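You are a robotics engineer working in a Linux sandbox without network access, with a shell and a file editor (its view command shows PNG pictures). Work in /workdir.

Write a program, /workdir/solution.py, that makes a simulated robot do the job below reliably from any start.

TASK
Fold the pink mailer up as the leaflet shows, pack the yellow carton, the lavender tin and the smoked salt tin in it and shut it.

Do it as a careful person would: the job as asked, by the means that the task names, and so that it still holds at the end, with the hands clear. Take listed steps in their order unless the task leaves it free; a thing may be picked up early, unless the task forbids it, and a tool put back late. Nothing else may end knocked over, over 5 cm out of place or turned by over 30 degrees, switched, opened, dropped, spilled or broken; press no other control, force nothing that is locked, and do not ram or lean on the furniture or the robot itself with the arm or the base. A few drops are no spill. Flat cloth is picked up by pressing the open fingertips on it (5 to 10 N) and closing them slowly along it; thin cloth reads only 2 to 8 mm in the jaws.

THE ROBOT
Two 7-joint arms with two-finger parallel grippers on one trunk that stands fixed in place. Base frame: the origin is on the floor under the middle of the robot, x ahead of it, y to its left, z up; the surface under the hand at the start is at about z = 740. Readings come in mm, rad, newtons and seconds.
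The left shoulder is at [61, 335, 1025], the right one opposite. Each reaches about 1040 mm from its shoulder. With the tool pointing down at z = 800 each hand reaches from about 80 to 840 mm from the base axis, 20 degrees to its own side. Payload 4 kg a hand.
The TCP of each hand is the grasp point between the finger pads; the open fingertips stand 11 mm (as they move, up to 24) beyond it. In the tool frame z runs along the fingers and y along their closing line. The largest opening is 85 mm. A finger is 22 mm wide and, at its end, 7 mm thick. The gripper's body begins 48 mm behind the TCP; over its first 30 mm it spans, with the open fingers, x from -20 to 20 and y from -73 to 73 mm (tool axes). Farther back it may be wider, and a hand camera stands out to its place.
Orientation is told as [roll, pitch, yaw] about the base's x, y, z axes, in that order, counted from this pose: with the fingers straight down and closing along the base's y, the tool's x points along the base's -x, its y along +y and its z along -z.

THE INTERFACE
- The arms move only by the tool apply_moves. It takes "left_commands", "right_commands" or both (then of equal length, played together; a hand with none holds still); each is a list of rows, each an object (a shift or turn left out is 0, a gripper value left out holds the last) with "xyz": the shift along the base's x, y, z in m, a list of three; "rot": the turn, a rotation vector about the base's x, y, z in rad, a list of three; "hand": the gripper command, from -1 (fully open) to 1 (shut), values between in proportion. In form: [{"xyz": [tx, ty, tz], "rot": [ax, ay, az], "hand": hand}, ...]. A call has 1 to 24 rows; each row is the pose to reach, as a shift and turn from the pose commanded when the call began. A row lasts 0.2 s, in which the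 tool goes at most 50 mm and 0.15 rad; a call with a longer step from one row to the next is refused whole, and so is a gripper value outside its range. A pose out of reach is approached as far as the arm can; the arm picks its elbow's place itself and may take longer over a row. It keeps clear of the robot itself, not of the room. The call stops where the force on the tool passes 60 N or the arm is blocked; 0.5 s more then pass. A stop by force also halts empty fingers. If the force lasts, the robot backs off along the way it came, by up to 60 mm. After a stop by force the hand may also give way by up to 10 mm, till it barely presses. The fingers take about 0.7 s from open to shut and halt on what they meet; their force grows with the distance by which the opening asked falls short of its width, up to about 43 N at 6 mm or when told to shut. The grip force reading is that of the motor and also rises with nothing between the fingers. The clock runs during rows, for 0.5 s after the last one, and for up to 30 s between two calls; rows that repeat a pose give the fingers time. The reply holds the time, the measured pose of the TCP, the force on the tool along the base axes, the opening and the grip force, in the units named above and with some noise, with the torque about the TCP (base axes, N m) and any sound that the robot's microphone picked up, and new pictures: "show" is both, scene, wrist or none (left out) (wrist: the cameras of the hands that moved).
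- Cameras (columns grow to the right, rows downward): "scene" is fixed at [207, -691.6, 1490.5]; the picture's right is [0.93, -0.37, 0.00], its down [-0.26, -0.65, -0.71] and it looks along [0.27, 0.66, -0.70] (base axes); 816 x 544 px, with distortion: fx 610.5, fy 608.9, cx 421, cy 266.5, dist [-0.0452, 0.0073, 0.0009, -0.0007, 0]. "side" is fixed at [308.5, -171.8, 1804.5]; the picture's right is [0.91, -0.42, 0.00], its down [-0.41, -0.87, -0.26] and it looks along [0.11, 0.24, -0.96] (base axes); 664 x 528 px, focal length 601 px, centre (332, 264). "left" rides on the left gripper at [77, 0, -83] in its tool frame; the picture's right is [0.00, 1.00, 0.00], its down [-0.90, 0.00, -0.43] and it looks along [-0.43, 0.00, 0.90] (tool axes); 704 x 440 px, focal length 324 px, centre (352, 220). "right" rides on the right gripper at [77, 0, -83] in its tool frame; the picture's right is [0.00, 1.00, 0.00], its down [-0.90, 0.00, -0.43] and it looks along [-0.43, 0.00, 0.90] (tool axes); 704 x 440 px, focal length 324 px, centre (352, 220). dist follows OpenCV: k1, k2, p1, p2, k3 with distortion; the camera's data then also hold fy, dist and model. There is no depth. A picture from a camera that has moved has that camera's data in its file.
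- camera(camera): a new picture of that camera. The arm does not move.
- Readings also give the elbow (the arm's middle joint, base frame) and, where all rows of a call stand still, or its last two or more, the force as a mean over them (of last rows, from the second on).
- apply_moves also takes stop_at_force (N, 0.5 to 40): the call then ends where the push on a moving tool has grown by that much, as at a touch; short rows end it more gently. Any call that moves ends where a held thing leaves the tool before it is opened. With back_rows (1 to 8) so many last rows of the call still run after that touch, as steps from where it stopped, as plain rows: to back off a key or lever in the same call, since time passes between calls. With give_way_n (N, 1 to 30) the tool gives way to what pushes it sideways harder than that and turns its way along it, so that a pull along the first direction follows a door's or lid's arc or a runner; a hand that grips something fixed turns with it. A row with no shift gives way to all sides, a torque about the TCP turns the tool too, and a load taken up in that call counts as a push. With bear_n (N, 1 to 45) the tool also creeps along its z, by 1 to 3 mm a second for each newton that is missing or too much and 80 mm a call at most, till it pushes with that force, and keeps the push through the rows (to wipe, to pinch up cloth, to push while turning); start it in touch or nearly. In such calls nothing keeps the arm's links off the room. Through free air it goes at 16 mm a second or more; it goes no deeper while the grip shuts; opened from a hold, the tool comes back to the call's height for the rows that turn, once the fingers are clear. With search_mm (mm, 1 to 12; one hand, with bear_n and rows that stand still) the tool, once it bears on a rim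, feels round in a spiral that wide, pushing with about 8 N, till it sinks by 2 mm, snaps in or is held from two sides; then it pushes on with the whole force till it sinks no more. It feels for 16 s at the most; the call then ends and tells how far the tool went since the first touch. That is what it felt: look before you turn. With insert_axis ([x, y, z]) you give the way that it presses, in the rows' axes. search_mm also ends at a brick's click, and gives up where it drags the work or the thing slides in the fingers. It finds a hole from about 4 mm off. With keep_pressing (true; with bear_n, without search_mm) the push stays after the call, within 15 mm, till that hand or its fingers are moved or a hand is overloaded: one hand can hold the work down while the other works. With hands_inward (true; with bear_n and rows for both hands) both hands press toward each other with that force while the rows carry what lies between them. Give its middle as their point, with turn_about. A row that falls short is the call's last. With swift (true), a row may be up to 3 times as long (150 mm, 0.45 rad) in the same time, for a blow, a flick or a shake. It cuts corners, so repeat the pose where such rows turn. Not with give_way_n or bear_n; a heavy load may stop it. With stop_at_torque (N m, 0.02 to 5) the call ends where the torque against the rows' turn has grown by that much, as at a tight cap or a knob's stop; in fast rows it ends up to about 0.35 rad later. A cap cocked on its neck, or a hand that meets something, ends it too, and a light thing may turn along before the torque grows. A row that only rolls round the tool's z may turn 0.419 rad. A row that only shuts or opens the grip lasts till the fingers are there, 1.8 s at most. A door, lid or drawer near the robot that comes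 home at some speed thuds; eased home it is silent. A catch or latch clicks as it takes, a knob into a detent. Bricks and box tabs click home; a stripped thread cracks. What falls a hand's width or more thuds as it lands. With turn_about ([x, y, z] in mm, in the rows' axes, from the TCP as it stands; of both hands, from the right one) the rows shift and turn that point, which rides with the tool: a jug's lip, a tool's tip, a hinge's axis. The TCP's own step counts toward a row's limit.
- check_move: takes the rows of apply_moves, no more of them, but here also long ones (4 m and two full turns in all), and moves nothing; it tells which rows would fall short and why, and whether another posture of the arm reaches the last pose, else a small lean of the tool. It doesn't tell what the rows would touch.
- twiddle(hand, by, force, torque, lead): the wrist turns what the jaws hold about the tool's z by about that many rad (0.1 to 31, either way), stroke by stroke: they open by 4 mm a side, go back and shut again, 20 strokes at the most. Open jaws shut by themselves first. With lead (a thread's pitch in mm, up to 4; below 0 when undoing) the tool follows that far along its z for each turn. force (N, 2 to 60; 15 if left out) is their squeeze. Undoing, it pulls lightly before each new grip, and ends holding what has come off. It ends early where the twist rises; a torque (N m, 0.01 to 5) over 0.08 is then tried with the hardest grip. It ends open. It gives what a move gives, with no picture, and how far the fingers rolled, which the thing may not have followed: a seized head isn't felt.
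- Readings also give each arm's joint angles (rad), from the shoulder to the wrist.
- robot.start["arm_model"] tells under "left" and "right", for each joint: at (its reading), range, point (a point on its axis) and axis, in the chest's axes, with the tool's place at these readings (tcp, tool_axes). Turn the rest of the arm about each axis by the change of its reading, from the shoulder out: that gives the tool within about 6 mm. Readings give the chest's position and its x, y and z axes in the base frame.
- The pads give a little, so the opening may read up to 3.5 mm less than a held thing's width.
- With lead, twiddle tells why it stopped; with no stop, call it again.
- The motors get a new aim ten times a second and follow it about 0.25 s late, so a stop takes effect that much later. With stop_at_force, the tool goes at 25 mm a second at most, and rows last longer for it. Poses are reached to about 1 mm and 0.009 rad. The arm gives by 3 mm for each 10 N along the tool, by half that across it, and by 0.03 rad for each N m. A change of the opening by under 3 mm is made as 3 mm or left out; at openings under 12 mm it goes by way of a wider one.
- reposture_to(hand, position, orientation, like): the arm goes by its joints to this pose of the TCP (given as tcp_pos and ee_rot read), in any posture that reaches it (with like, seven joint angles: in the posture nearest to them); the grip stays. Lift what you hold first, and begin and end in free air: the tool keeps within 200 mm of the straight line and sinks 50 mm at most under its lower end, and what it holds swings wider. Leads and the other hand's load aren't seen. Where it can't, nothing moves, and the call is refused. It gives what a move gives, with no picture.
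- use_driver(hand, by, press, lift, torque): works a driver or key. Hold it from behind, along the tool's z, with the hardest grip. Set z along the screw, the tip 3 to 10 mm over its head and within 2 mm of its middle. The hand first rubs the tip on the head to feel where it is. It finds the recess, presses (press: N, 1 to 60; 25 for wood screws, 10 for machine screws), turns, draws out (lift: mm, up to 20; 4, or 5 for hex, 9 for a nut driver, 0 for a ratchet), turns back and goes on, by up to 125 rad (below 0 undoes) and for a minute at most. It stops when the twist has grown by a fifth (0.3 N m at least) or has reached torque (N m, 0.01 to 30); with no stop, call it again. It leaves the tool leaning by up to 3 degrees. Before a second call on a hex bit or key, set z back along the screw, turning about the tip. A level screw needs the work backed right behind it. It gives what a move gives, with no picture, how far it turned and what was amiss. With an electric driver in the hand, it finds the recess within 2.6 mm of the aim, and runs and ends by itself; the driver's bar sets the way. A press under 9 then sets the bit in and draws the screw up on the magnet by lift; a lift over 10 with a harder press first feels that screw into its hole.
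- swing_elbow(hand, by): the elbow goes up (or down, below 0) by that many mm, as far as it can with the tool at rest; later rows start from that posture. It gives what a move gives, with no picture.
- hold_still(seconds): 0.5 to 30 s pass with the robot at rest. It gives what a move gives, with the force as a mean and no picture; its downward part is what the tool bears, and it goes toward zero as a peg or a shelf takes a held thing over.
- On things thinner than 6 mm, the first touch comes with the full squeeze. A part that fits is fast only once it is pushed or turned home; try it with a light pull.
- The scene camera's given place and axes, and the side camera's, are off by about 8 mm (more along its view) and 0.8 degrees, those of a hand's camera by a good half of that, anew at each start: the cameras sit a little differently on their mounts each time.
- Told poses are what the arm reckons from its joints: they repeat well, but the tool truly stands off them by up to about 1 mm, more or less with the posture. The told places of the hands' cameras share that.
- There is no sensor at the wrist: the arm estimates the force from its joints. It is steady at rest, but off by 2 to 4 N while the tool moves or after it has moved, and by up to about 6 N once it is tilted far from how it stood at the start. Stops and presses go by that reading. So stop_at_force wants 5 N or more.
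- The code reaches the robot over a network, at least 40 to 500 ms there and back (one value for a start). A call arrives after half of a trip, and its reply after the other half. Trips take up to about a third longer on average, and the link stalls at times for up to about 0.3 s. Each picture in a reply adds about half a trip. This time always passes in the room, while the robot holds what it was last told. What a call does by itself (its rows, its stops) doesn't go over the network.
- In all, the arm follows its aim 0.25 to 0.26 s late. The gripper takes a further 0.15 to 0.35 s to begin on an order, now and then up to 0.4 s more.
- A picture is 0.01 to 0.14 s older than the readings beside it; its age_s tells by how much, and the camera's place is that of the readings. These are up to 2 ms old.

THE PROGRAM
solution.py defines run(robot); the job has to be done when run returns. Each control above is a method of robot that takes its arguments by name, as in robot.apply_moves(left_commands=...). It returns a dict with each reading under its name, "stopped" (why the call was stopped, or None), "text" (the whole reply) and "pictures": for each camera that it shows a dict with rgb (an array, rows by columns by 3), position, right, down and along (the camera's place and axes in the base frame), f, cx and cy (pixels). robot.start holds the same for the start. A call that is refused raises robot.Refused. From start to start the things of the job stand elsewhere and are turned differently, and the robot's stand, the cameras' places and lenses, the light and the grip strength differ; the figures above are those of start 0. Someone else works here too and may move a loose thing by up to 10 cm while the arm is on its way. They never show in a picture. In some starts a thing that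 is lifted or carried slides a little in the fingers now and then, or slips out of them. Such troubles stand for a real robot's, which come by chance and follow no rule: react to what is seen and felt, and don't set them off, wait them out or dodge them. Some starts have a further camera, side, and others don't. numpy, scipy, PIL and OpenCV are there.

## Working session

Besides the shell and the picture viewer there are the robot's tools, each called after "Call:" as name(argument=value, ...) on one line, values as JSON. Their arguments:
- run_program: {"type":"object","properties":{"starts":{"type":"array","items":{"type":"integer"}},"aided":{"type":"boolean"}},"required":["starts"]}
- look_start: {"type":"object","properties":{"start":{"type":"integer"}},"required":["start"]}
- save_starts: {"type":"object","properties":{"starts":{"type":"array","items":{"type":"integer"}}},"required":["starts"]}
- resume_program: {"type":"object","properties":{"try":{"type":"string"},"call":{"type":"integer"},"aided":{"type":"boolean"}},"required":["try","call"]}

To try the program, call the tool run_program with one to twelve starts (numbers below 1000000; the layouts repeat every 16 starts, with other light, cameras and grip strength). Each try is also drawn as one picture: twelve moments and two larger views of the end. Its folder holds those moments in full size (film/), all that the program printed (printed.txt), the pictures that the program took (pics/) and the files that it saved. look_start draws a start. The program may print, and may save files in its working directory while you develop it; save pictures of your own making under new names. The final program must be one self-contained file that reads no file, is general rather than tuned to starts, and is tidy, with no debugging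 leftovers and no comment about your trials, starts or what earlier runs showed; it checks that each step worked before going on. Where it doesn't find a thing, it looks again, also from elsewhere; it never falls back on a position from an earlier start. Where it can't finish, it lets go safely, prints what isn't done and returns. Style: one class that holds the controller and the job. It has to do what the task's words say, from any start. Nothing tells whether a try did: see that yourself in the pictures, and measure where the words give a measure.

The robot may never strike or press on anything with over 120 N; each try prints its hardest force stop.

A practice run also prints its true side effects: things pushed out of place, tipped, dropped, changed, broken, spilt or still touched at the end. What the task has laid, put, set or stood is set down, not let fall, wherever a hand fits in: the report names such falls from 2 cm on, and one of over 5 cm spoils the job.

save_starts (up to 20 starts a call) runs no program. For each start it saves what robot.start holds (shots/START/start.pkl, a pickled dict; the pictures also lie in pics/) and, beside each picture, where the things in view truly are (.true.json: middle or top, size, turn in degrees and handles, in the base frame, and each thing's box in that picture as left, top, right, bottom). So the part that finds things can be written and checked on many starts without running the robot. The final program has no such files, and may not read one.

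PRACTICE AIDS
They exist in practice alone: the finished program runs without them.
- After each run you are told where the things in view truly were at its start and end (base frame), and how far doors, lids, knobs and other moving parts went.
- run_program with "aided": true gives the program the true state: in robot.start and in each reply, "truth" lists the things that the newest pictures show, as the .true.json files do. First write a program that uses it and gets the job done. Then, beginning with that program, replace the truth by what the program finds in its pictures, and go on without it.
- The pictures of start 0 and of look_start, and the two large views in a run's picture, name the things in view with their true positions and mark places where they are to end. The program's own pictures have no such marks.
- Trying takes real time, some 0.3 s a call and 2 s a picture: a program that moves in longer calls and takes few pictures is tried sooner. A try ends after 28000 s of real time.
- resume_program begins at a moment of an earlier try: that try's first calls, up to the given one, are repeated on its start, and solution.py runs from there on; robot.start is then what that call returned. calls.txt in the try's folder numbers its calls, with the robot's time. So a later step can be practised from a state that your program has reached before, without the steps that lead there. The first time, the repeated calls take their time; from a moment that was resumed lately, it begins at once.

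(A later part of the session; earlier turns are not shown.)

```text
start 221: the program ran to its end; ended at 640 s after 273 calls; force stops 0; side effects: gift buds was dropped, not set down; lavender tin was let fall 6 cm into its place; smoked salt tin was let fall 3 cm into its place; picture: runs/093_start221/film.png
truly, at the start (base frame, mm): pink mailer middle [426.0, 306.0, 741.0], turned -57.0 degrees; yellow carton middle [515.0, -32.0, 755.0], turned -97.0 degrees; pink mailer inside top [429.0, 308.0, 743.0], turned -57.0 degrees; lavender tin middle [674.0, -53.0, 756.0], turned -97.0 degrees; smoked salt tin middle [595.0, -42.0, 756.0], turned -97.0 degrees; pink mailer left back ear middle [436.0, 442.0, 741.0], turned to 0.0 degrees (shut 90.0, open 0.0); pink mailer left lid wing middle [513.0, 480.0, 741.0], turned to 0.0 degrees (shut 90.0, open 0.0); pink mailer back wall middle [497.0, 352.0, 741.0], turned to -0.0 degrees (shut 90.0, open 0.0); pink mailer left outer wall middle [361.0, 406.0, 741.0], turned to -0.0 degrees (shut 90.0, open 0.0); pink mailer lid middle [566.0, 397.0, 741.0], turned to -0.0 degrees (shut 90.0, open 0.0); pink mailer left wall top middle [343.0, 434.0, 741.0], turned to 0.0 degrees (shut 90.0, open 0.0); pink mailer left inner wall middle [325.0, 462.0, 741.0], turned to 0.0 degrees (shut 90.0, open 0.0); orange prep tray middle [593.0, -42.0, 745.0], turned -97.0 degrees; pink mailer tuck flap middle [633.0, 440.0, 741.0], turned to -0.0 degrees (shut 90.0, open 0.0); pink mailer left front ear middle [297.0, 352.0, 741.0], turned to -0.0 degrees (shut 90.0, open 0.0); pink mailer right back ear middle [555.0, 260.0, 741.0], turned to 0.0 degrees (shut 90.0, open 0.0)
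truly, at the end (base frame, mm): pink mailer middle [425.0, 233.0, 741.0], turned -90.0 degrees; yellow carton middle [401.0, 234.0, 754.0], turned -91.0 degrees; pink mailer inside top [429.0, 233.0, 743.0], turned -90.0 degrees; lavender tin middle [453.0, 199.0, 755.0], turned 104.0 degrees; smoked salt tin middle [443.0, 194.0, 780.0], turned 95.0 degrees; pink mailer left wall top middle [426.0, 318.0, 802.0], turned to 93.4 degrees (shut 90.0, open 0.0); pink mailer right wall top middle [425.0, 148.0, 802.0], turned to 90.9 degrees (shut 90.0, open 0.0); pink mailer left outer wall middle [426.0, 322.0, 772.0], turned to 89.6 degrees (shut 90.0, open 0.0); pink mailer right outer wall middle [425.0, 145.0, 772.0], turned to 89.5 degrees (shut 90.0, open 0.0); pink mailer left lid wing middle [427.0, 311.0, 778.0], turned to 89.0 degrees (shut 90.0, open 0.0); pink mailer right lid wing middle [426.0, 157.0, 778.0], turned to 91.4 degrees (shut 90.0, open 0.0); pink mailer left inner wall middle [426.0, 315.0, 772.0], turned to 85.9 degrees (shut 90.0, open 0.0); pink mailer right inner wall middle [425.0, 152.0, 772.0], turned to 88.4 degrees (shut 90.0, open 0.0); pink mailer lid middle [425.0, 233.0, 800.0], turned to 91.3 degrees (shut 90.0, open 0.0); pink mailer tuck flap middle [374.0, 233.0, 771.0], turned to 88.3 degrees (shut 90.0, open 0.0); pink mailer front wall middle [371.0, 233.0, 772.0], turned to 89.2 degrees (shut 90.0, open 0.0)
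truly, parts that move: pink mailer left back ear turns from 90 (shut) to 0 (open) degrees: 0 at the start, -78.8 to 157.2 on the way, 89.5 at the end; pink mailer left lid wing turns from 90 (shut) to 0 (open) degrees: 0 at the start, 0 to 164.6 on the way, 89 at the end; pink mailer back wall turns from 90 (shut) to 0 (open) degrees: -0 at the start, -0.1 to 163.8 on the way, 91.2 at the end; pink mailer left outer wall turns from 90 (shut) to 0 (open) degrees: -0 at the start, -0 to 90.4 on the way, 89.6 at the end; pink mailer lid turns from 90 (shut) to 0 (open) degrees: -0 at the start, -2.4 to 91.3 on the way, 91.3 at the end; pink mailer left wall top turns from 90 (shut) to 0 (open) degrees: 0 at the start, -0.7 to 99.2 on the way, 93.4 at the end; pink mailer left inner wall turns from 90 (shut) to 0 (open) degrees: 0 at the start, 0 to 109.2 on the way, 85.9 at the end; pink mailer tuck flap turns from 90 (shut) to 0 (open) degrees: -0 at the start, -0 to 126.7 on the way, 88.3 at the end
packing the lavender tin: dr
lavender X 78 -> [35. 21.] 15.0 tilt 180 yaw 8 packed True [34. 21.]
lavender X 0 -> [46. 22.] 15.0 tilt 180 yaw 9 packed True [46. 22.]
packing the smoked salt tin: dr
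smoked X 71 -> [40. 17.] 40.0 tilt 180 yaw 5 packed True [35. 18.]
The mailer is folded, packed and shut.

start 222: the program ran to its end; ended at 702 s after 383 calls; force stops 0; side effects: none; picture: runs/093_start222/film.png
truly, at the start (base frame, mm): pink mailer middle [465.0, 305.0, 741.0], turned -155.0 degrees; yellow carton middle [426.0, -188.0, 755.0], turned -18.0 degrees; pink mailer inside top [466.0, 302.0, 743.0], turned -155.0 degrees; lavender tin middle [476.0, -36.0, 756.0], turned -18.0 degrees; smoked salt tin middle [451.0, -112.0, 756.0], turned -18.0 degrees; pink mailer left front ear middle [527.0, 427.0, 741.0], turned to -0.0 degrees (shut 90.0, open 0.0); pink mailer left outer wall middle [572.0, 356.0, 741.0], turned to -0.0 degrees (shut 90.0, open 0.0); pink mailer left wall top middle [603.0, 371.0, 741.0], turned to 0.0 degrees (shut 90.0, open 0.0); pink mailer left inner wall middle [633.0, 385.0, 741.0], turned to 0.0 degrees (shut 90.0, open 0.0); pink mailer front wall middle [429.0, 381.0, 741.0], turned to 0.0 degrees (shut 90.0, open 0.0); orange prep tray middle [450.0, -114.0, 745.0], turned -18.0 degrees; pink mailer left back ear middle [598.0, 277.0, 741.0], turned to 0.0 degrees (shut 90.0, open 0.0); pink mailer back wall middle [501.0, 229.0, 741.0], turned to -0.0 degrees (shut 90.0, open 0.0); pink mailer right lid wing middle [446.0, 111.0, 741.0], turned to 0.0 degrees (shut 90.0, open 0.0); pink mailer right front ear middle [331.0, 334.0, 741.0], turned to -0.0 degrees (shut 90.0, open 0.0); pink mailer tuck flap middle [570.0, 82.0, 741.0], turned to -0.0 degrees (shut 90.0, open 0.0)
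truly, at the end (base frame, mm): pink mailer middle [425.0, 228.0, 741.0], turned -90.0 degrees; yellow carton middle [401.0, 227.0, 754.0], turned 90.0 degrees; pink mailer inside top [429.0, 228.0, 743.0], turned -90.0 degrees; lavender tin middle [447.0, 272.0, 755.0], turned 19.0 degrees; smoked salt tin middle [446.0, 207.0, 755.0], turned -24.0 degrees; pink mailer right wall top middle [425.0, 143.0, 803.0], turned to 89.7 degrees (shut 90.0, open 0.0); pink mailer left wall top middle [424.0, 313.0, 803.0], turned to 90.2 degrees (shut 90.0, open 0.0); pink mailer right outer wall middle [425.0, 139.0, 772.0], turned to 89.5 degrees (shut 90.0, open 0.0); pink mailer left outer wall middle [424.0, 317.0, 772.0], turned to 89.5 degrees (shut 90.0, open 0.0); pink mailer right lid wing middle [426.0, 151.0, 778.0], turned to 89.2 degrees (shut 90.0, open 0.0); pink mailer left lid wing middle [425.0, 305.0, 778.0], turned to 89.0 degrees (shut 90.0, open 0.0); pink mailer left inner wall middle [424.0, 309.0, 773.0], turned to 89.1 degrees (shut 90.0, open 0.0); pink mailer lid middle [425.0, 228.0, 800.0], turned to 91.3 degrees (shut 90.0, open 0.0); pink mailer tuck flap middle [373.0, 228.0, 771.0], turned to 88.3 degrees (shut 90.0, open 0.0); pink mailer front wall middle [370.0, 228.0, 772.0], turned to 89.2 degrees (shut 90.0, open 0.0); pink mailer back wall middle [478.0, 228.0, 772.0], turned to 91.2 degrees (shut 90.0, open 0.0)
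truly, parts that move: pink mailer left front ear turns from 90 (shut) to 0 (open) degrees: -0 at the start, -60.4 to 158.9 on the way, 89.5 at the end; pink mailer left outer wall turns from 90 (shut) to 0 (open) degrees: -0 at the start, -0.1 to 90.4 on the way, 89.5 at the end; pink mailer left wall top turns from 90 (shut) to 0 (open) degrees: 0 at the start, -0.7 to 99.1 on the way, 90.2 at the end; pink mailer left inner wall turns from 90 (shut) to 0 (open) degrees: 0 at the start, 0 to 109.8 on the way, 89.1 at the end; pink mailer front wall turns from 90 (shut) to 0 (open) degrees: 0 at the start, 0 to 157.5 on the way, 89.2 at the end; pink mailer left back ear turns from 90 (shut) to 0 (open) degrees: 0 at the start, -78.8 to 159.3 on the way, 89.5 at the end; pink mailer back wall turns from 90 (shut) to 0 (open) degrees: -0 at the start, -0.1 to 163.9 on the way, 91.2 at the end; pink mailer right lid wing turns from 90 (shut) to 0 (open) degrees: 0 at the start, 0 to 167.3 on the way, 89.2 at the end
packing the yellow carton: dr
yellow X 123 -> [133. -29.] 11.0 tilt 0 yaw 0 packed False [133. -27.]
155-200 399s yellow carton x2 sup 0.93
packing the lavender tin: dr
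lavender X 111 -> [163.  19.] 12.0 tilt 180 yaw -72 packed False [163.  15.]
lavender X 0 -> [-17.  22.] 15.0 tilt 180 yaw -73 packed True [-15.  23.]
200-267 492s lavender tin x2 sup 0.94
lavender X 0 -> [-45.  22.] 15.0 tilt 180 yaw -71 packed True [-43.  23.]
packing the smoked salt tin: dr
smoked X 135 -> [124.  -8.] 12.0 tilt 0 yaw 66 packed False [124.  -7.]
280-337 600s smoked salt tin x2 sup 0.93
The mailer is folded, packed and shut.

start 223: the program ran to its end; ended at 570 s after 296 calls; force stops 0; side effects: gift buds was dropped, not set down; lavender tin was let fall 7 cm into its place; picture: runs/093_start223/film.png
truly, at the start (base frame, mm): pink mailer middle [440.0, 183.0, 741.0], turned -78.0 degrees; yellow carton middle [488.0, -304.0, 755.0], turned 7.0 degrees; pink mailer inside top [444.0, 184.0, 743.0], turned -78.0 degrees; lavender tin middle [468.0, -146.0, 756.0], turned 7.0 degrees; smoked salt tin middle [478.0, -225.0, 756.0], turned 7.0 degrees; orange prep tray middle [478.0, -227.0, 745.0], turned 7.0 degrees; pink mailer back wall middle [523.0, 201.0, 741.0], turned to -0.0 degrees (shut 90.0, open 0.0); pink mailer left back ear middle [499.0, 307.0, 741.0], turned to 0.0 degrees (shut 90.0, open 0.0); pink mailer left outer wall middle [415.0, 300.0, 741.0], turned to -0.0 degrees (shut 90.0, open 0.0); pink mailer lid middle [604.0, 218.0, 741.0], turned to -0.0 degrees (shut 90.0, open 0.0); pink mailer left lid wing middle [583.0, 315.0, 741.0], turned to 0.0 degrees (shut 90.0, open 0.0); pink mailer left wall top middle [408.0, 333.0, 741.0], turned to 0.0 degrees (shut 90.0, open 0.0); pink mailer front wall middle [358.0, 166.0, 741.0], turned to 0.0 degrees (shut 90.0, open 0.0); pink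 mailer right back ear middle [544.0, 94.0, 741.0], turned to 0.0 degrees (shut 90.0, open 0.0); pink mailer left inner wall middle [401.0, 365.0, 741.0], turned to 0.0 degrees (shut 90.0, open 0.0); pink mailer left front ear middle [336.0, 272.0, 741.0], turned to -0.0 degrees (shut 90.0, open 0.0)
truly, at the end (base frame, mm): pink mailer middle [425.0, 228.0, 741.0], turned -90.0 degrees; yellow carton middle [400.0, 227.0, 754.0], turned 90.0 degrees; pink mailer inside top [429.0, 228.0, 743.0], turned -90.0 degrees; lavender tin middle [447.0, 273.0, 755.0], turned 9.0 degrees; smoked salt tin middle [446.0, 208.0, 755.0], turned 8.0 degrees; pink mailer left wall top middle [425.0, 313.0, 802.0], turned to 91.9 degrees (shut 90.0, open 0.0); pink mailer right wall top middle [426.0, 143.0, 803.0], turned to 90.2 degrees (shut 90.0, open 0.0); pink mailer right outer wall middle [426.0, 140.0, 772.0], turned to 89.5 degrees (shut 90.0, open 0.0); pink mailer left outer wall middle [425.0, 317.0, 772.0], turned to 89.6 degrees (shut 90.0, open 0.0); pink mailer left lid wing middle [426.0, 306.0, 778.0], turned to 89.0 degrees (shut 90.0, open 0.0); pink mailer right lid wing middle [427.0, 151.0, 778.0], turned to 89.0 degrees (shut 90.0, open 0.0); pink mailer right inner wall middle [426.0, 147.0, 773.0], turned to 89.2 degrees (shut 90.0, open 0.0); pink mailer left inner wall middle [425.0, 310.0, 772.0], turned to 87.5 degrees (shut 90.0, open 0.0); pink mailer lid middle [425.0, 228.0, 800.0], turned to 91.3 degrees (shut 90.0, open 0.0); pink mailer front wall middle [371.0, 228.0, 772.0], turned to 89.2 degrees (shut 90.0, open 0.0); pink mailer tuck flap middle [374.0, 228.0, 771.0], turned to 88.2 degrees (shut 90.0, open 0.0)
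truly, parts that move: pink mailer back wall turns from 90 (shut) to 0 (open) degrees: -0 at the start, -0 to 163.7 on the way, 91.2 at the end; pink mailer left back ear turns from 90 (shut) to 0 (open) degrees: 0 at the start, -78.8 to 158 on the way, 89.5 at the end; pink mailer left outer wall turns from 90 (shut) to 0 (open) degrees: -0 at the start, -0 to 90.4 on the way, 89.6 at the end; pink mailer lid turns from 90 (shut) to 0 (open) degrees: -0 at the start, -2.2 to 91.4 on the way, 91.3 at the end; pink mailer left lid wing turns from 90 (shut) to 0 (open) degrees: 0 at the start, 0 to 166.5 on the way, 89 at the end; pink mailer left wall top turns from 90 (shut) to 0 (open) degrees: 0 at the start, -0.6 to 99.1 on the way, 91.9 at the end; pink mailer front wall turns from 90 (shut) to 0 (open) degrees: 0 at the start, 0 to 158.2 on the way, 89.2 at the end; pink mailer right back ear turns from 90 (shut) to 0 (open) degrees: 0 at the start, -78.8 to 168.2 on the way, 89.5 at the end
packing the yellow carton: dr
yellow X 200 -> [201. -20.] 11.0 tilt 0 yaw -1 packed False [201. -21.]
155-198 389s yellow carton x2 sup 0.92
packing the lavender tin: dr
lavender X -6 -> [-6. 22.] 15.0 tilt 0 yaw -78 packed True [-5. 21.]
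The mailer is folded, packed and shut.

start 224: the program ran to its end; ended at 741 s after 372 calls; force stops 0; side effects: none; picture: runs/093_start224/film.png
truly, at the start (base frame, mm): pink mailer middle [374.0, 140.0, 741.0], turned -60.0 degrees; yellow carton middle [477.0, -216.0, 755.0], turned 172.0 degrees; pink mailer inside top [377.0, 142.0, 743.0], turned -60.0 degrees; lavender tin middle [456.0, -375.0, 756.0], turned 172.0 degrees; smoked salt tin middle [467.0, -296.0, 756.0], turned 172.0 degrees; orange prep tray middle [467.0, -294.0, 745.0], turned 172.0 degrees; pink mailer right back ear middle [500.0, 86.0, 741.0], turned to 0.0 degrees (shut 90.0, open 0.0); pink mailer right outer wall middle [432.0, 36.0, 741.0], turned to -0.0 degrees (shut 90.0, open 0.0); pink mailer right wall top middle [449.0, 7.0, 741.0], turned to 0.0 degrees (shut 90.0, open 0.0); pink mailer back wall middle [447.0, 181.0, 741.0], turned to -0.0 degrees (shut 90.0, open 0.0); pink mailer right inner wall middle [465.0, -22.0, 741.0], turned to 0.0 degrees (shut 90.0, open 0.0); pink mailer right front ear middle [355.0, 4.0, 741.0], turned to -0.0 degrees (shut 90.0, open 0.0); pink mailer right lid wing middle [569.0, 136.0, 741.0], turned to 0.0 degrees (shut 90.0, open 0.0); pink mailer front wall middle [300.0, 98.0, 741.0], turned to 0.0 degrees (shut 90.0, open 0.0); pink mailer lid middle [519.0, 222.0, 741.0], turned to -0.0 degrees (shut 90.0, open 0.0); pink mailer left back ear middle [392.0, 275.0, 741.0], turned to 0.0 degrees (shut 90.0, open 0.0)
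truly, at the end (base frame, mm): pink mailer middle [425.0, 231.0, 741.0], turned -88.0 degrees; yellow carton middle [401.0, 231.0, 754.0], turned -89.0 degrees; pink mailer inside top [429.0, 231.0, 743.0], turned -88.0 degrees; lavender tin middle [446.0, 277.0, 755.0], turned 139.0 degrees; smoked salt tin middle [448.0, 213.0, 755.0], turned 126.0 degrees; pink mailer left wall top middle [422.0, 316.0, 802.0], turned to 90.6 degrees (shut 90.0, open 0.0); pink mailer right wall top middle [428.0, 145.0, 803.0], turned to 89.9 degrees (shut 90.0, open 0.0); pink mailer left outer wall middle [422.0, 319.0, 772.0], turned to 89.5 degrees (shut 90.0, open 0.0); pink mailer left lid wing middle [424.0, 308.0, 778.0], turned to 89.0 degrees (shut 90.0, open 0.0); pink mailer right outer wall middle [428.0, 142.0, 772.0], turned to 89.5 degrees (shut 90.0, open 0.0); pink mailer right lid wing middle [429.0, 153.0, 778.0], turned to 89.0 degrees (shut 90.0, open 0.0); pink mailer left inner wall middle [422.0, 312.0, 772.0], turned to 88.8 degrees (shut 90.0, open 0.0); pink mailer right inner wall middle [428.0, 149.0, 773.0], turned to 89.4 degrees (shut 90.0, open 0.0); pink mailer lid middle [426.0, 231.0, 800.0], turned to 91.4 degrees (shut 90.0, open 0.0); pink mailer front wall middle [371.0, 229.0, 772.0], turned to 89.2 degrees (shut 90.0, open 0.0); pink mailer tuck flap middle [374.0, 229.0, 771.0], turned to 88.2 degrees (shut 90.0, open 0.0)
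truly, parts that move: pink mailer right back ear turns from 90 (shut) to 0 (open) degrees: 0 at the start, -78.8 to 168.4 on the way, 89.5 at the end; pink mailer right outer wall turns from 90 (shut) to 0 (open) degrees: -0 at the start, -0 to 90.5 on the way, 89.5 at the end; pink mailer right wall top turns from 90 (shut) to 0 (open) degrees: 0 at the start, -0.6 to 98.9 on the way, 89.9 at the end; pink mailer back wall turns from 90 (shut) to 0 (open) degrees: -0 at the start, -0 to 163.7 on the way, 91.1 at the end; pink mailer right inner wall turns from 90 (shut) to 0 (open) degrees: 0 at the start, 0 to 111.3 on the way, 89.4 at the end; pink mailer right front ear turns from 90 (shut) to 0 (open) degrees: -0 at the start, -68.2 to 154.8 on the way, 89.5 at the end; pink mailer right lid wing turns from 90 (shut) to 0 (open) degrees: 0 at the start, -0.4 to 164.5 on the way, 89 at the end; pink mailer front wall turns from 90 (shut) to 0 (open) degrees: 0 at the start, 0 to 159.7 on the way, 89.2 at the end
101-154 327s right wall x2 sup 0.92 ro=89(90) rt=90(93) ri=90(86)
packing the lavender tin: dr
lavender X 127 -> [114.  31.] 12.0 tilt 0 yaw 52 packed False [114.  31.]
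199-260 514s lavender tin x2 sup 0.95
packing the smoked salt tin: dr
smoked X 118 -> [121.  27.] 12.0 tilt 0 yaw 33 packed False [122.  28.]
268-325 628s smoked salt tin x2 sup 0.95
The mailer is folded, packed and shut.

start 225: the program ran to its end; ended at 539 s after 291 calls; force stops 0; side effects: yellow carton was let fall 3 cm into its place; picture: runs/093_start225/film.png
truly, at the start (base frame, mm): pink mailer middle [446.0, 102.0, 741.0], turned -86.0 degrees; yellow carton middle [746.0, -187.0, 755.0], turned 111.0 degrees; pink mailer inside top [450.0, 102.0, 743.0], turned -86.0 degrees; lavender tin middle [596.0, -244.0, 756.0], turned 111.0 degrees; smoked salt tin middle [671.0, -215.0, 756.0], turned 111.0 degrees; pink mailer right inner wall middle [460.0, -84.0, 741.0], turned to 0.0 degrees (shut 90.0, open 0.0); pink mailer right wall top middle [458.0, -51.0, 741.0], turned to 0.0 degrees (shut 90.0, open 0.0); orange prep tray middle [673.0, -215.0, 745.0], turned 111.0 degrees; pink mailer left outer wall middle [437.0, 220.0, 741.0], turned to -0.0 degrees (shut 90.0, open 0.0); pink mailer front wall middle [362.0, 95.0, 741.0], turned to 0.0 degrees (shut 90.0, open 0.0); pink mailer left front ear middle [355.0, 204.0, 741.0], turned to -0.0 degrees (shut 90.0, open 0.0); pink mailer left wall top middle [435.0, 254.0, 741.0], turned to 0.0 degrees (shut 90.0, open 0.0); pink mailer back wall middle [531.0, 108.0, 741.0], turned to -0.0 degrees (shut 90.0, open 0.0); pink mailer left back ear middle [521.0, 216.0, 741.0], turned to 0.0 degrees (shut 90.0, open 0.0); pink mailer right outer wall middle [455.0, -17.0, 741.0], turned to -0.0 degrees (shut 90.0, open 0.0); pink mailer left inner wall middle [432.0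, 287.0, 741.0], turned to 0.0 degrees (shut 90.0, open 0.0)
truly, at the end (base frame, mm): pink mailer middle [426.0, 230.0, 741.0], turned -90.0 degrees; yellow carton middle [402.0, 185.0, 783.0], turned -3.0 degrees; pink mailer inside top [430.0, 230.0, 743.0], turned -90.0 degrees; lavender tin middle [451.0, 251.0, 755.0], turned 145.0 degrees; smoked salt tin middle [671.0, -215.0, 756.0], turned 111.0 degrees; pink mailer left lid wing middle [480.0, 329.0, 855.0], turned to 0.7 degrees (shut 90.0, open 0.0); pink mailer right lid wing middle [481.0, 131.0, 855.0], turned to 0.2 degrees (shut 90.0, open 0.0); pink mailer tuck flap middle [480.0, 230.0, 934.0], turned to 1.0 degrees (shut 90.0, open 0.0); pink mailer left wall top middle [426.0, 315.0, 802.0], turned to 93.0 degrees (shut 90.0, open 0.0); pink mailer right wall top middle [426.0, 145.0, 802.0], turned to 92.1 degrees (shut 90.0, open 0.0); pink mailer lid middle [481.0, 230.0, 855.0], turned to 0.6 degrees (shut 90.0, open 0.0); pink mailer left outer wall middle [426.0, 319.0, 772.0], turned to 89.6 degrees (shut 90.0, open 0.0); pink mailer right outer wall middle [426.0, 142.0, 772.0], turned to 89.5 degrees (shut 90.0, open 0.0); pink mailer left inner wall middle [426.0, 311.0, 772.0], turned to 86.3 degrees (shut 90.0, open 0.0); pink mailer left front ear middle [396.0, 315.0, 771.0], turned to 89.5 degrees (shut 90.0, open 0.0); pink mailer right inner wall middle [426.0, 149.0, 772.0], turned to 87.2 degrees (shut 90.0, open 0.0)
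truly, parts that move: pink mailer right inner wall turns from 90 (shut) to 0 (open) degrees: 0 at the start, 0 to 109.4 on the way, 87.2 at the end; pink mailer right wall top turns from 90 (shut) to 0 (open) degrees: 0 at the start, -0.7 to 98.7 on the way, 92.1 at the end; pink mailer left outer wall turns from 90 (shut) to 0 (open) degrees: -0 at the start, -0 to 90.4 on the way, 89.6 at the end; pink mailer front wall turns from 90 (shut) to 0 (open) degrees: 0 at the start, 0 to 160 on the way, 90 at the end; pink mailer left front ear turns from 90 (shut) to 0 (open) degrees: -0 at the start, -69.4 to 160.7 on the way, 89.5 at the end; pink mailer left wall top turns from 90 (shut) to 0 (open) degrees: 0 at the start, -0.8 to 99.2 on the way, 93 at the end; pink mailer back wall turns from 90 (shut) to 0 (open) degrees: -0 at the start, -0.1 to 163.7 on the way, 89.6 at the end; pink mailer left back ear turns from 90 (shut) to 0 (open) degrees: 0 at the start, -78.8 to 156.6 on the way, 89.5 at the end
packing the yellow carton: dr
yellow X 87 -> [ 43. -24.] 43.0 tilt 90 yaw -3 packed True [37. -6.]
packing the lavender tin: dr
lavender X 347 -> [339.  55.] 23.0 tilt 86 yaw 42 packed False [339.  51.]
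181-252 465s lavender tin x2 sup 0.94
making room for the second tin: stopped in row 2 (right hand): the force on the tool changed by as much as was asked; the commanded pose now lies on the row's line, as far along as the tool got
making room for the second tin: stopped in row 2 (right hand): the force on the tool changed by as much as was asked; the commanded pose now lies on the row's line, as far along as the tool got
making room for the second tin: stopped in row 3 (right hand): the force on the tool changed by as much as was asked; the commanded pose now lies on the row's line, as far along as the tool got
making room for the second tin: stopped in row 2 (right hand): the force on the tool changed by as much as was asked; the commanded pose now lies on the row's line, as far along as the tool got
252-288 532s second tin x4 sup 0.94
Not done: packing it, shutting it (making room for the second tin did not work).

start 226: the program ran to its end; ended at 736 s after 407 calls; force stops 0; side effects: none; picture: runs/093_start226/film.png
truly, at the start (base frame, mm): pink mailer middle [370.0, 316.0, 741.0], turned -135.0 degrees; yellow carton middle [416.0, -217.0, 755.0], turned 20.0 degrees; pink mailer inside top [373.0, 314.0, 743.0], turned -135.0 degrees; lavender tin middle [362.0, -66.0, 756.0], turned 20.0 degrees; smoked salt tin middle [389.0, -142.0, 756.0], turned 20.0 degrees; pink mailer left inner wall middle [502.0, 448.0, 741.0], turned to 0.0 degrees (shut 90.0, open 0.0); pink mailer left wall top middle [479.0, 425.0, 741.0], turned to 0.0 degrees (shut 90.0, open 0.0); pink mailer left outer wall middle [455.0, 401.0, 741.0], turned to -0.0 degrees (shut 90.0, open 0.0); orange prep tray middle [390.0, -143.0, 745.0], turned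 20.0 degrees; pink mailer left back ear middle [506.0, 335.0, 741.0], turned to 0.0 degrees (shut 90.0, open 0.0); mailer leaflet middle [717.0, 320.0, 873.0], turned -80.0 degrees; pink mailer left front ear middle [389.0, 452.0, 741.0], turned to -0.0 degrees (shut 90.0, open 0.0); pink mailer left lid wing middle [559.0, 268.0, 741.0], turned to 0.0 degrees (shut 90.0, open 0.0); pink mailer back wall middle [430.0, 257.0, 741.0], turned to -0.0 degrees (shut 90.0, open 0.0); pink mailer front wall middle [311.0, 376.0, 741.0], turned to 0.0 degrees (shut 90.0, open 0.0); pink mailer right lid wing middle [419.0, 128.0, 741.0], turned to 0.0 degrees (shut 90.0, open 0.0)
truly, at the end (base frame, mm): pink mailer middle [422.0, 230.0, 741.0], turned -91.0 degrees; yellow carton middle [399.0, 230.0, 754.0], turned 89.0 degrees; pink mailer inside top [426.0, 229.0, 743.0], turned -91.0 degrees; lavender tin middle [445.0, 275.0, 755.0], turned 25.0 degrees; smoked salt tin middle [444.0, 210.0, 755.0], turned 28.0 degrees; pink mailer right wall top middle [420.0, 144.0, 803.0], turned to 90.0 degrees (shut 90.0, open 0.0); pink mailer left wall top middle [424.0, 315.0, 803.0], turned to 89.1 degrees (shut 90.0, open 0.0); pink mailer right outer wall middle [420.0, 141.0, 772.0], turned to 89.5 degrees (shut 90.0, open 0.0); pink mailer right lid wing middle [421.0, 152.0, 778.0], turned to 89.0 degrees (shut 90.0, open 0.0); pink mailer left outer wall middle [424.0, 318.0, 772.0], turned to 89.5 degrees (shut 90.0, open 0.0); pink mailer left lid wing middle [425.0, 307.0, 778.0], turned to 89.0 degrees (shut 90.0, open 0.0); pink mailer left inner wall middle [424.0, 311.0, 773.0], turned to 90.3 degrees (shut 90.0, open 0.0); pink mailer lid middle [422.0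, 230.0, 800.0], turned to 91.3 degrees (shut 90.0, open 0.0); pink mailer tuck flap middle [371.0, 231.0, 771.0], turned to 88.3 degrees (shut 90.0, open 0.0); pink mailer front wall middle [368.0, 231.0, 772.0], turned to 89.2 degrees (shut 90.0, open 0.0); pink mailer back wall middle [476.0, 228.0, 772.0], turned to 91.2 degrees (shut 90.0, open 0.0)
truly, parts that move: pink mailer left inner wall turns from 90 (shut) to 0 (open) degrees: 0 at the start, 0 to 109.4 on the way, 90.3 at the end; pink mailer left wall top turns from 90 (shut) to 0 (open) degrees: 0 at the start, -0.6 to 98.9 on the way, 89.1 at the end; pink mailer left outer wall turns from 90 (shut) to 0 (open) degrees: -0 at the start, -0 to 90.4 on the way, 89.5 at the end; pink mailer left back ear turns from 90 (shut) to 0 (open) degrees: 0 at the start, -78.8 to 157.5 on the way, 89.5 at the end; pink mailer left front ear turns from 90 (shut) to 0 (open) degrees: -0 at the start, -72.1 to 159.1 on the way, 89.5 at the end; pink mailer left lid wing turns from 90 (shut) to 0 (open) degrees: 0 at the start, 0 to 166.1 on the way, 89 at the end; pink mailer back wall turns from 90 (shut) to 0 (open) degrees: -0 at the start, -0.1 to 163.9 on the way, 91.2 at the end; pink mailer front wall turns from 90 (shut) to 0 (open) degrees: 0 at the start, 0 to 160.9 on the way, 89.2 at the end
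packing the yellow carton: dr
yellow X 120 -> [123. -22.] 39.0 tilt 53 yaw -1 packed False [112. -21.]
155-205 395s yellow carton x2 sup 0.95
packing the lavender tin: dr
lavender X 131 -> [144. -13.] 12.0 tilt 0 yaw -68 packed False [144. -14.]
packing the lavender tin: stopped in row 3 (right hand): the held thing left the tool; the commanded pose is now the measured one
lavender X 0 -> [215. -10.] 12.0 tilt 0 yaw -67 packed False [215. -11.]
205-299 547s lavender tin x3 sup 0.95
packing the smoked salt tin: dr
smoked X 277 -> [275. -37.] 16.0 tilt 0 yaw -60 packed False [273. -38.]
307-361 634s smoked salt tin x2 sup 0.95
The mailer is folded, packed and shut.

start 227: the program ran to its end; ended at 558 s after 273 calls; force stops 0; side effects: gift buds was dropped, not set down; gift salt was dropped, not set down; lavender tin was let fall 7 cm into its place; smoked salt tin was let fall 7 cm into its place; picture: runs/093_start227/film.png
truly, at the start (base frame, mm): pink mailer middle [416.0, 162.0, 741.0], turned -83.0 degrees; yellow carton middle [493.0, -188.0, 755.0], turned 102.0 degrees; pink mailer inside top [420.0, 163.0, 743.0], turned -83.0 degrees; lavender tin middle [337.0, -221.0, 756.0], turned 102.0 degrees; smoked salt tin middle [415.0, -205.0, 756.0], turned 102.0 degrees; pink mailer back wall middle [500.0, 173.0, 741.0], turned to -0.0 degrees (shut 90.0, open 0.0); pink mailer lid middle [583.0, 183.0, 741.0], turned to -0.0 degrees (shut 90.0, open 0.0); pink mailer left back ear middle [485.0, 281.0, 741.0], turned to 0.0 degrees (shut 90.0, open 0.0); pink mailer left lid wing middle [570.0, 282.0, 741.0], turned to 0.0 degrees (shut 90.0, open 0.0); pink mailer left outer wall middle [401.0, 280.0, 741.0],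 turned to -0.0 degrees (shut 90.0, open 0.0); pink mailer right back ear middle [512.0, 65.0, 741.0], turned to 0.0 degrees (shut 90.0, open 0.0); pink mailer right lid wing middle [595.0, 85.0, 741.0], turned to 0.0 degrees (shut 90.0, open 0.0); pink mailer left wall top middle [397.0, 314.0, 741.0], turned to 0.0 degrees (shut 90.0, open 0.0); pink mailer tuck flap middle [661.0, 193.0, 741.0], turned to -0.0 degrees (shut 90.0, open 0.0); pink mailer right outer wall middle [431.0, 44.0, 741.0], turned to -0.0 degrees (shut 90.0, open 0.0); pink mailer front wall middle [333.0, 152.0, 741.0], turned to 0.0 degrees (shut 90.0, open 0.0)
truly, at the end (base frame, mm): pink mailer middle [425.0, 233.0, 741.0], turned -89.0 degrees; yellow carton middle [400.0, 233.0, 754.0], turned 90.0 degrees; pink mailer inside top [429.0, 233.0, 743.0], turned -89.0 degrees; lavender tin middle [446.0, 187.0, 755.0], turned 155.0 degrees; smoked salt tin middle [453.0, 287.0, 755.0], turned 124.0 degrees; pink mailer right wall top middle [426.0, 148.0, 803.0], turned to 90.3 degrees (shut 90.0, open 0.0); pink mailer left wall top middle [424.0, 318.0, 802.0], turned to 92.9 degrees (shut 90.0, open 0.0); pink mailer left outer wall middle [424.0, 322.0, 772.0], turned to 89.6 degrees (shut 90.0, open 0.0); pink mailer right outer wall middle [426.0, 145.0, 772.0], turned to 89.5 degrees (shut 90.0, open 0.0); pink mailer left lid wing middle [425.0, 311.0, 778.0], turned to 89.0 degrees (shut 90.0, open 0.0); pink mailer right lid wing middle [427.0, 156.0, 778.0], turned to 89.0 degrees (shut 90.0, open 0.0); pink mailer left inner wall middle [424.0, 315.0, 772.0], turned to 86.4 degrees (shut 90.0, open 0.0); pink mailer lid middle [425.0, 233.0, 800.0], turned to 91.3 degrees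 (shut 90.0, open 0.0); pink mailer front wall middle [371.0, 232.0, 772.0], turned to 89.2 degrees (shut 90.0, open 0.0); pink mailer tuck flap middle [374.0, 233.0, 771.0], turned to 88.3 degrees (shut 90.0, open 0.0); pink mailer back wall middle [478.0, 234.0, 772.0], turned to 91.2 degrees (shut 90.0, open 0.0)
truly, parts that move: pink mailer back wall turns from 90 (shut) to 0 (open) degrees: -0 at the start, -0.1 to 163.7 on the way, 91.2 at the end; pink mailer lid turns from 90 (shut) to 0 (open) degrees: -0 at the start, -2.5 to 91.3 on the way, 91.3 at the end; pink mailer left back ear turns from 90 (shut) to 0 (open) degrees: 0 at the start, -78.8 to 158.7 on the way, 89.5 at the end; pink mailer left lid wing turns from 90 (shut) to 0 (open) degrees: 0 at the start, 0 to 164.8 on the way, 89 at the end; pink mailer left outer wall turns from 90 (shut) to 0 (open) degrees: -0 at the start, -0 to 90.4 on the way, 89.6 at the end; pink mailer right back ear turns from 90 (shut) to 0 (open) degrees: 0 at the start, -78.8 to 169.3 on the way, 89.5 at the end; pink mailer right lid wing turns from 90 (shut) to 0 (open) degrees: 0 at the start, -0.4 to 164.6 on the way, 89 at the end; pink mailer left wall top turns from 90 (shut) to 0 (open) degrees: 0 at the start, -0.7 to 99.2 on the way, 92.9 at the end
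packing the lavender tin: dr
lavender X 26 -> [25. 19.] 15.0 tilt 0 yaw 65 packed True [25. 19.]
packing the smoked salt tin: dr
smoked X 65 -> [-56.  29.] 15.0 tilt 0 yaw 33 packed True [-54.  25.]
The mailer is folded, packed and shut.
```

```bash
cd /workdir; ls; cat mk.sh; cat mkdrop.sh; wc -l p?.py; cat drop2.py
```

```text
dev.py
drop.py
drop2.py
dry.py
ds.pkl
ds.py
e.py
ev.py
exp.py
fs.py
geo.py
job.py
lk.py
mk.sh
mkdrop.sh
mont.py
old
p0.py
p1.py
p2.py
p3.py
p4.py
pics
rim.py
rp.py
runs
shots
solution.py
start0
sub.py
t1.py
t10.py
t11.py
t12.pkl
t12.py
t13.py
t14.py
t2.py
t3.py
t4.py
t5.py
t6.py
t7.py
t8.py
t9.py
v
viz.py
vt.py
wl.py
#!/bin/bash
# mk.sh        -> job.py and solution.py (final form)
# mk.sh dev [STOP_AFTER] -> solution.py with logging, state saving and resume
cd /workdir
cat p0.py p1.py p2.py p3.py p4.py > job.py
if [ "$1" = dev ]; then ( cat job.py; echo "STOP_AFTER = '$2'"; cat dev.py ) > solution.py; else cp job.py solution.py; fi
python3 -c "import ast;ast.parse(open('solution.py').read())"
#!/bin/bash
# mkdrop.sh LOW HIGH TILT [STOP_AFTER]
cd /workdir; ./mk.sh dev "$4"; ( echo "RANGE, TILT = ($1, $2), $3"; cat drop2.py ) >> solution.py
  197 p0.py
  304 p1.py
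  219 p2.py
  427 p3.py
  321 p4.py
 1468 total

import os
START = int(os.getcwd().split('start')[-1])
NEAR, OVER, FAR = (97, 150), (-15, 97), (190, 420)
PLAN = [(NEAR, NEAR, NEAR), (FAR, OVER, OVER), (None, NEAR, NEAR), (OVER, FAR, OVER), (NEAR, NEAR, FAR), (None, OVER, (60, 100))][START % 6]
class Drop(Dev):
    dropped = ()
    def roll_flap(s, hand): MailerJob.roll_flap(s, hand)
    def go(s, step=45.0, hold=0, feel=None, **ways):
        w = ways.get('right')
        if s.load and s.load[0] not in s.dropped and step == 35 and PLAN[ITEMS.index(s.load[0])]:
            name = s.load[0]; rng = np.random.default_rng(int(os.path.basename(os.getcwd())[:3]) * 1000003 + int(os.getcwd().split('start')[-1]) * 7 + len(s.dropped))
            X = rng.uniform(*PLAN[ITEMS.index(name)]); pts = [s.aim['right']] + list(w)
            def tipx(p): return s.to_mailer(p[0] + p[1][:, 2] * tip_length(p[2]))[0]
            for k in range(len(pts) - 1):
                a, b = tipx(pts[k]), tipx(pts[k + 1])
                if k == 0 and a < X and a > 200: X = (a + 185) / 2
                if min(a, b) <= X <= max(a, b) and a != b:
                    s.dropped += (name,); f = (X - a) / (b - a)
                    p = pts[k][0] + f * (pts[k + 1][0] - pts[k][0]); o = pts[k + 1][2]
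                    ax = join_axes((1 - f) * split_axes(pts[k][1], 1) + f * split_axes(pts[k + 1][1], 1))
                    ax = turn(ax[:, 1], rng.uniform(-TILT, TILT)) @ ax
                    super().go(step=35, hold=1, right=pts[1:k + 1] + [(p, ax, o)]); load, s.load = s.load, None
                    super().go(hold=4, right=(p, ax, min(o + 20, 85))); super().go(hold=3, right=(p, ax, o)); s.load = load
                    s.X = X; raise RuntimeError('dr')
        super().go(step, hold, feel, **ways)
    def packed(s, name):
        ok = super().packed(name); t = s.T[name]
        if getattr(s, 'X', None) is not None or not ok or t['tilt'] > 5: print(name.split()[0], 'X %.0f' % (getattr(s, 'X', 0) or 0), '->', np.round(s.to_mailer(t['centre'])), t['centre'][2] - TABLE, 'tilt', t['tilt'], 'yaw', round(wrap(t['yaw'] - s.model['yaw'], 180)), 'packed', ok, np.round(s.to_mailer(s.items[name])))
        s.X = None; return ok
def run(robot):
    try: Drop(robot).run()
    except Stop as e: print('stop', e)
```

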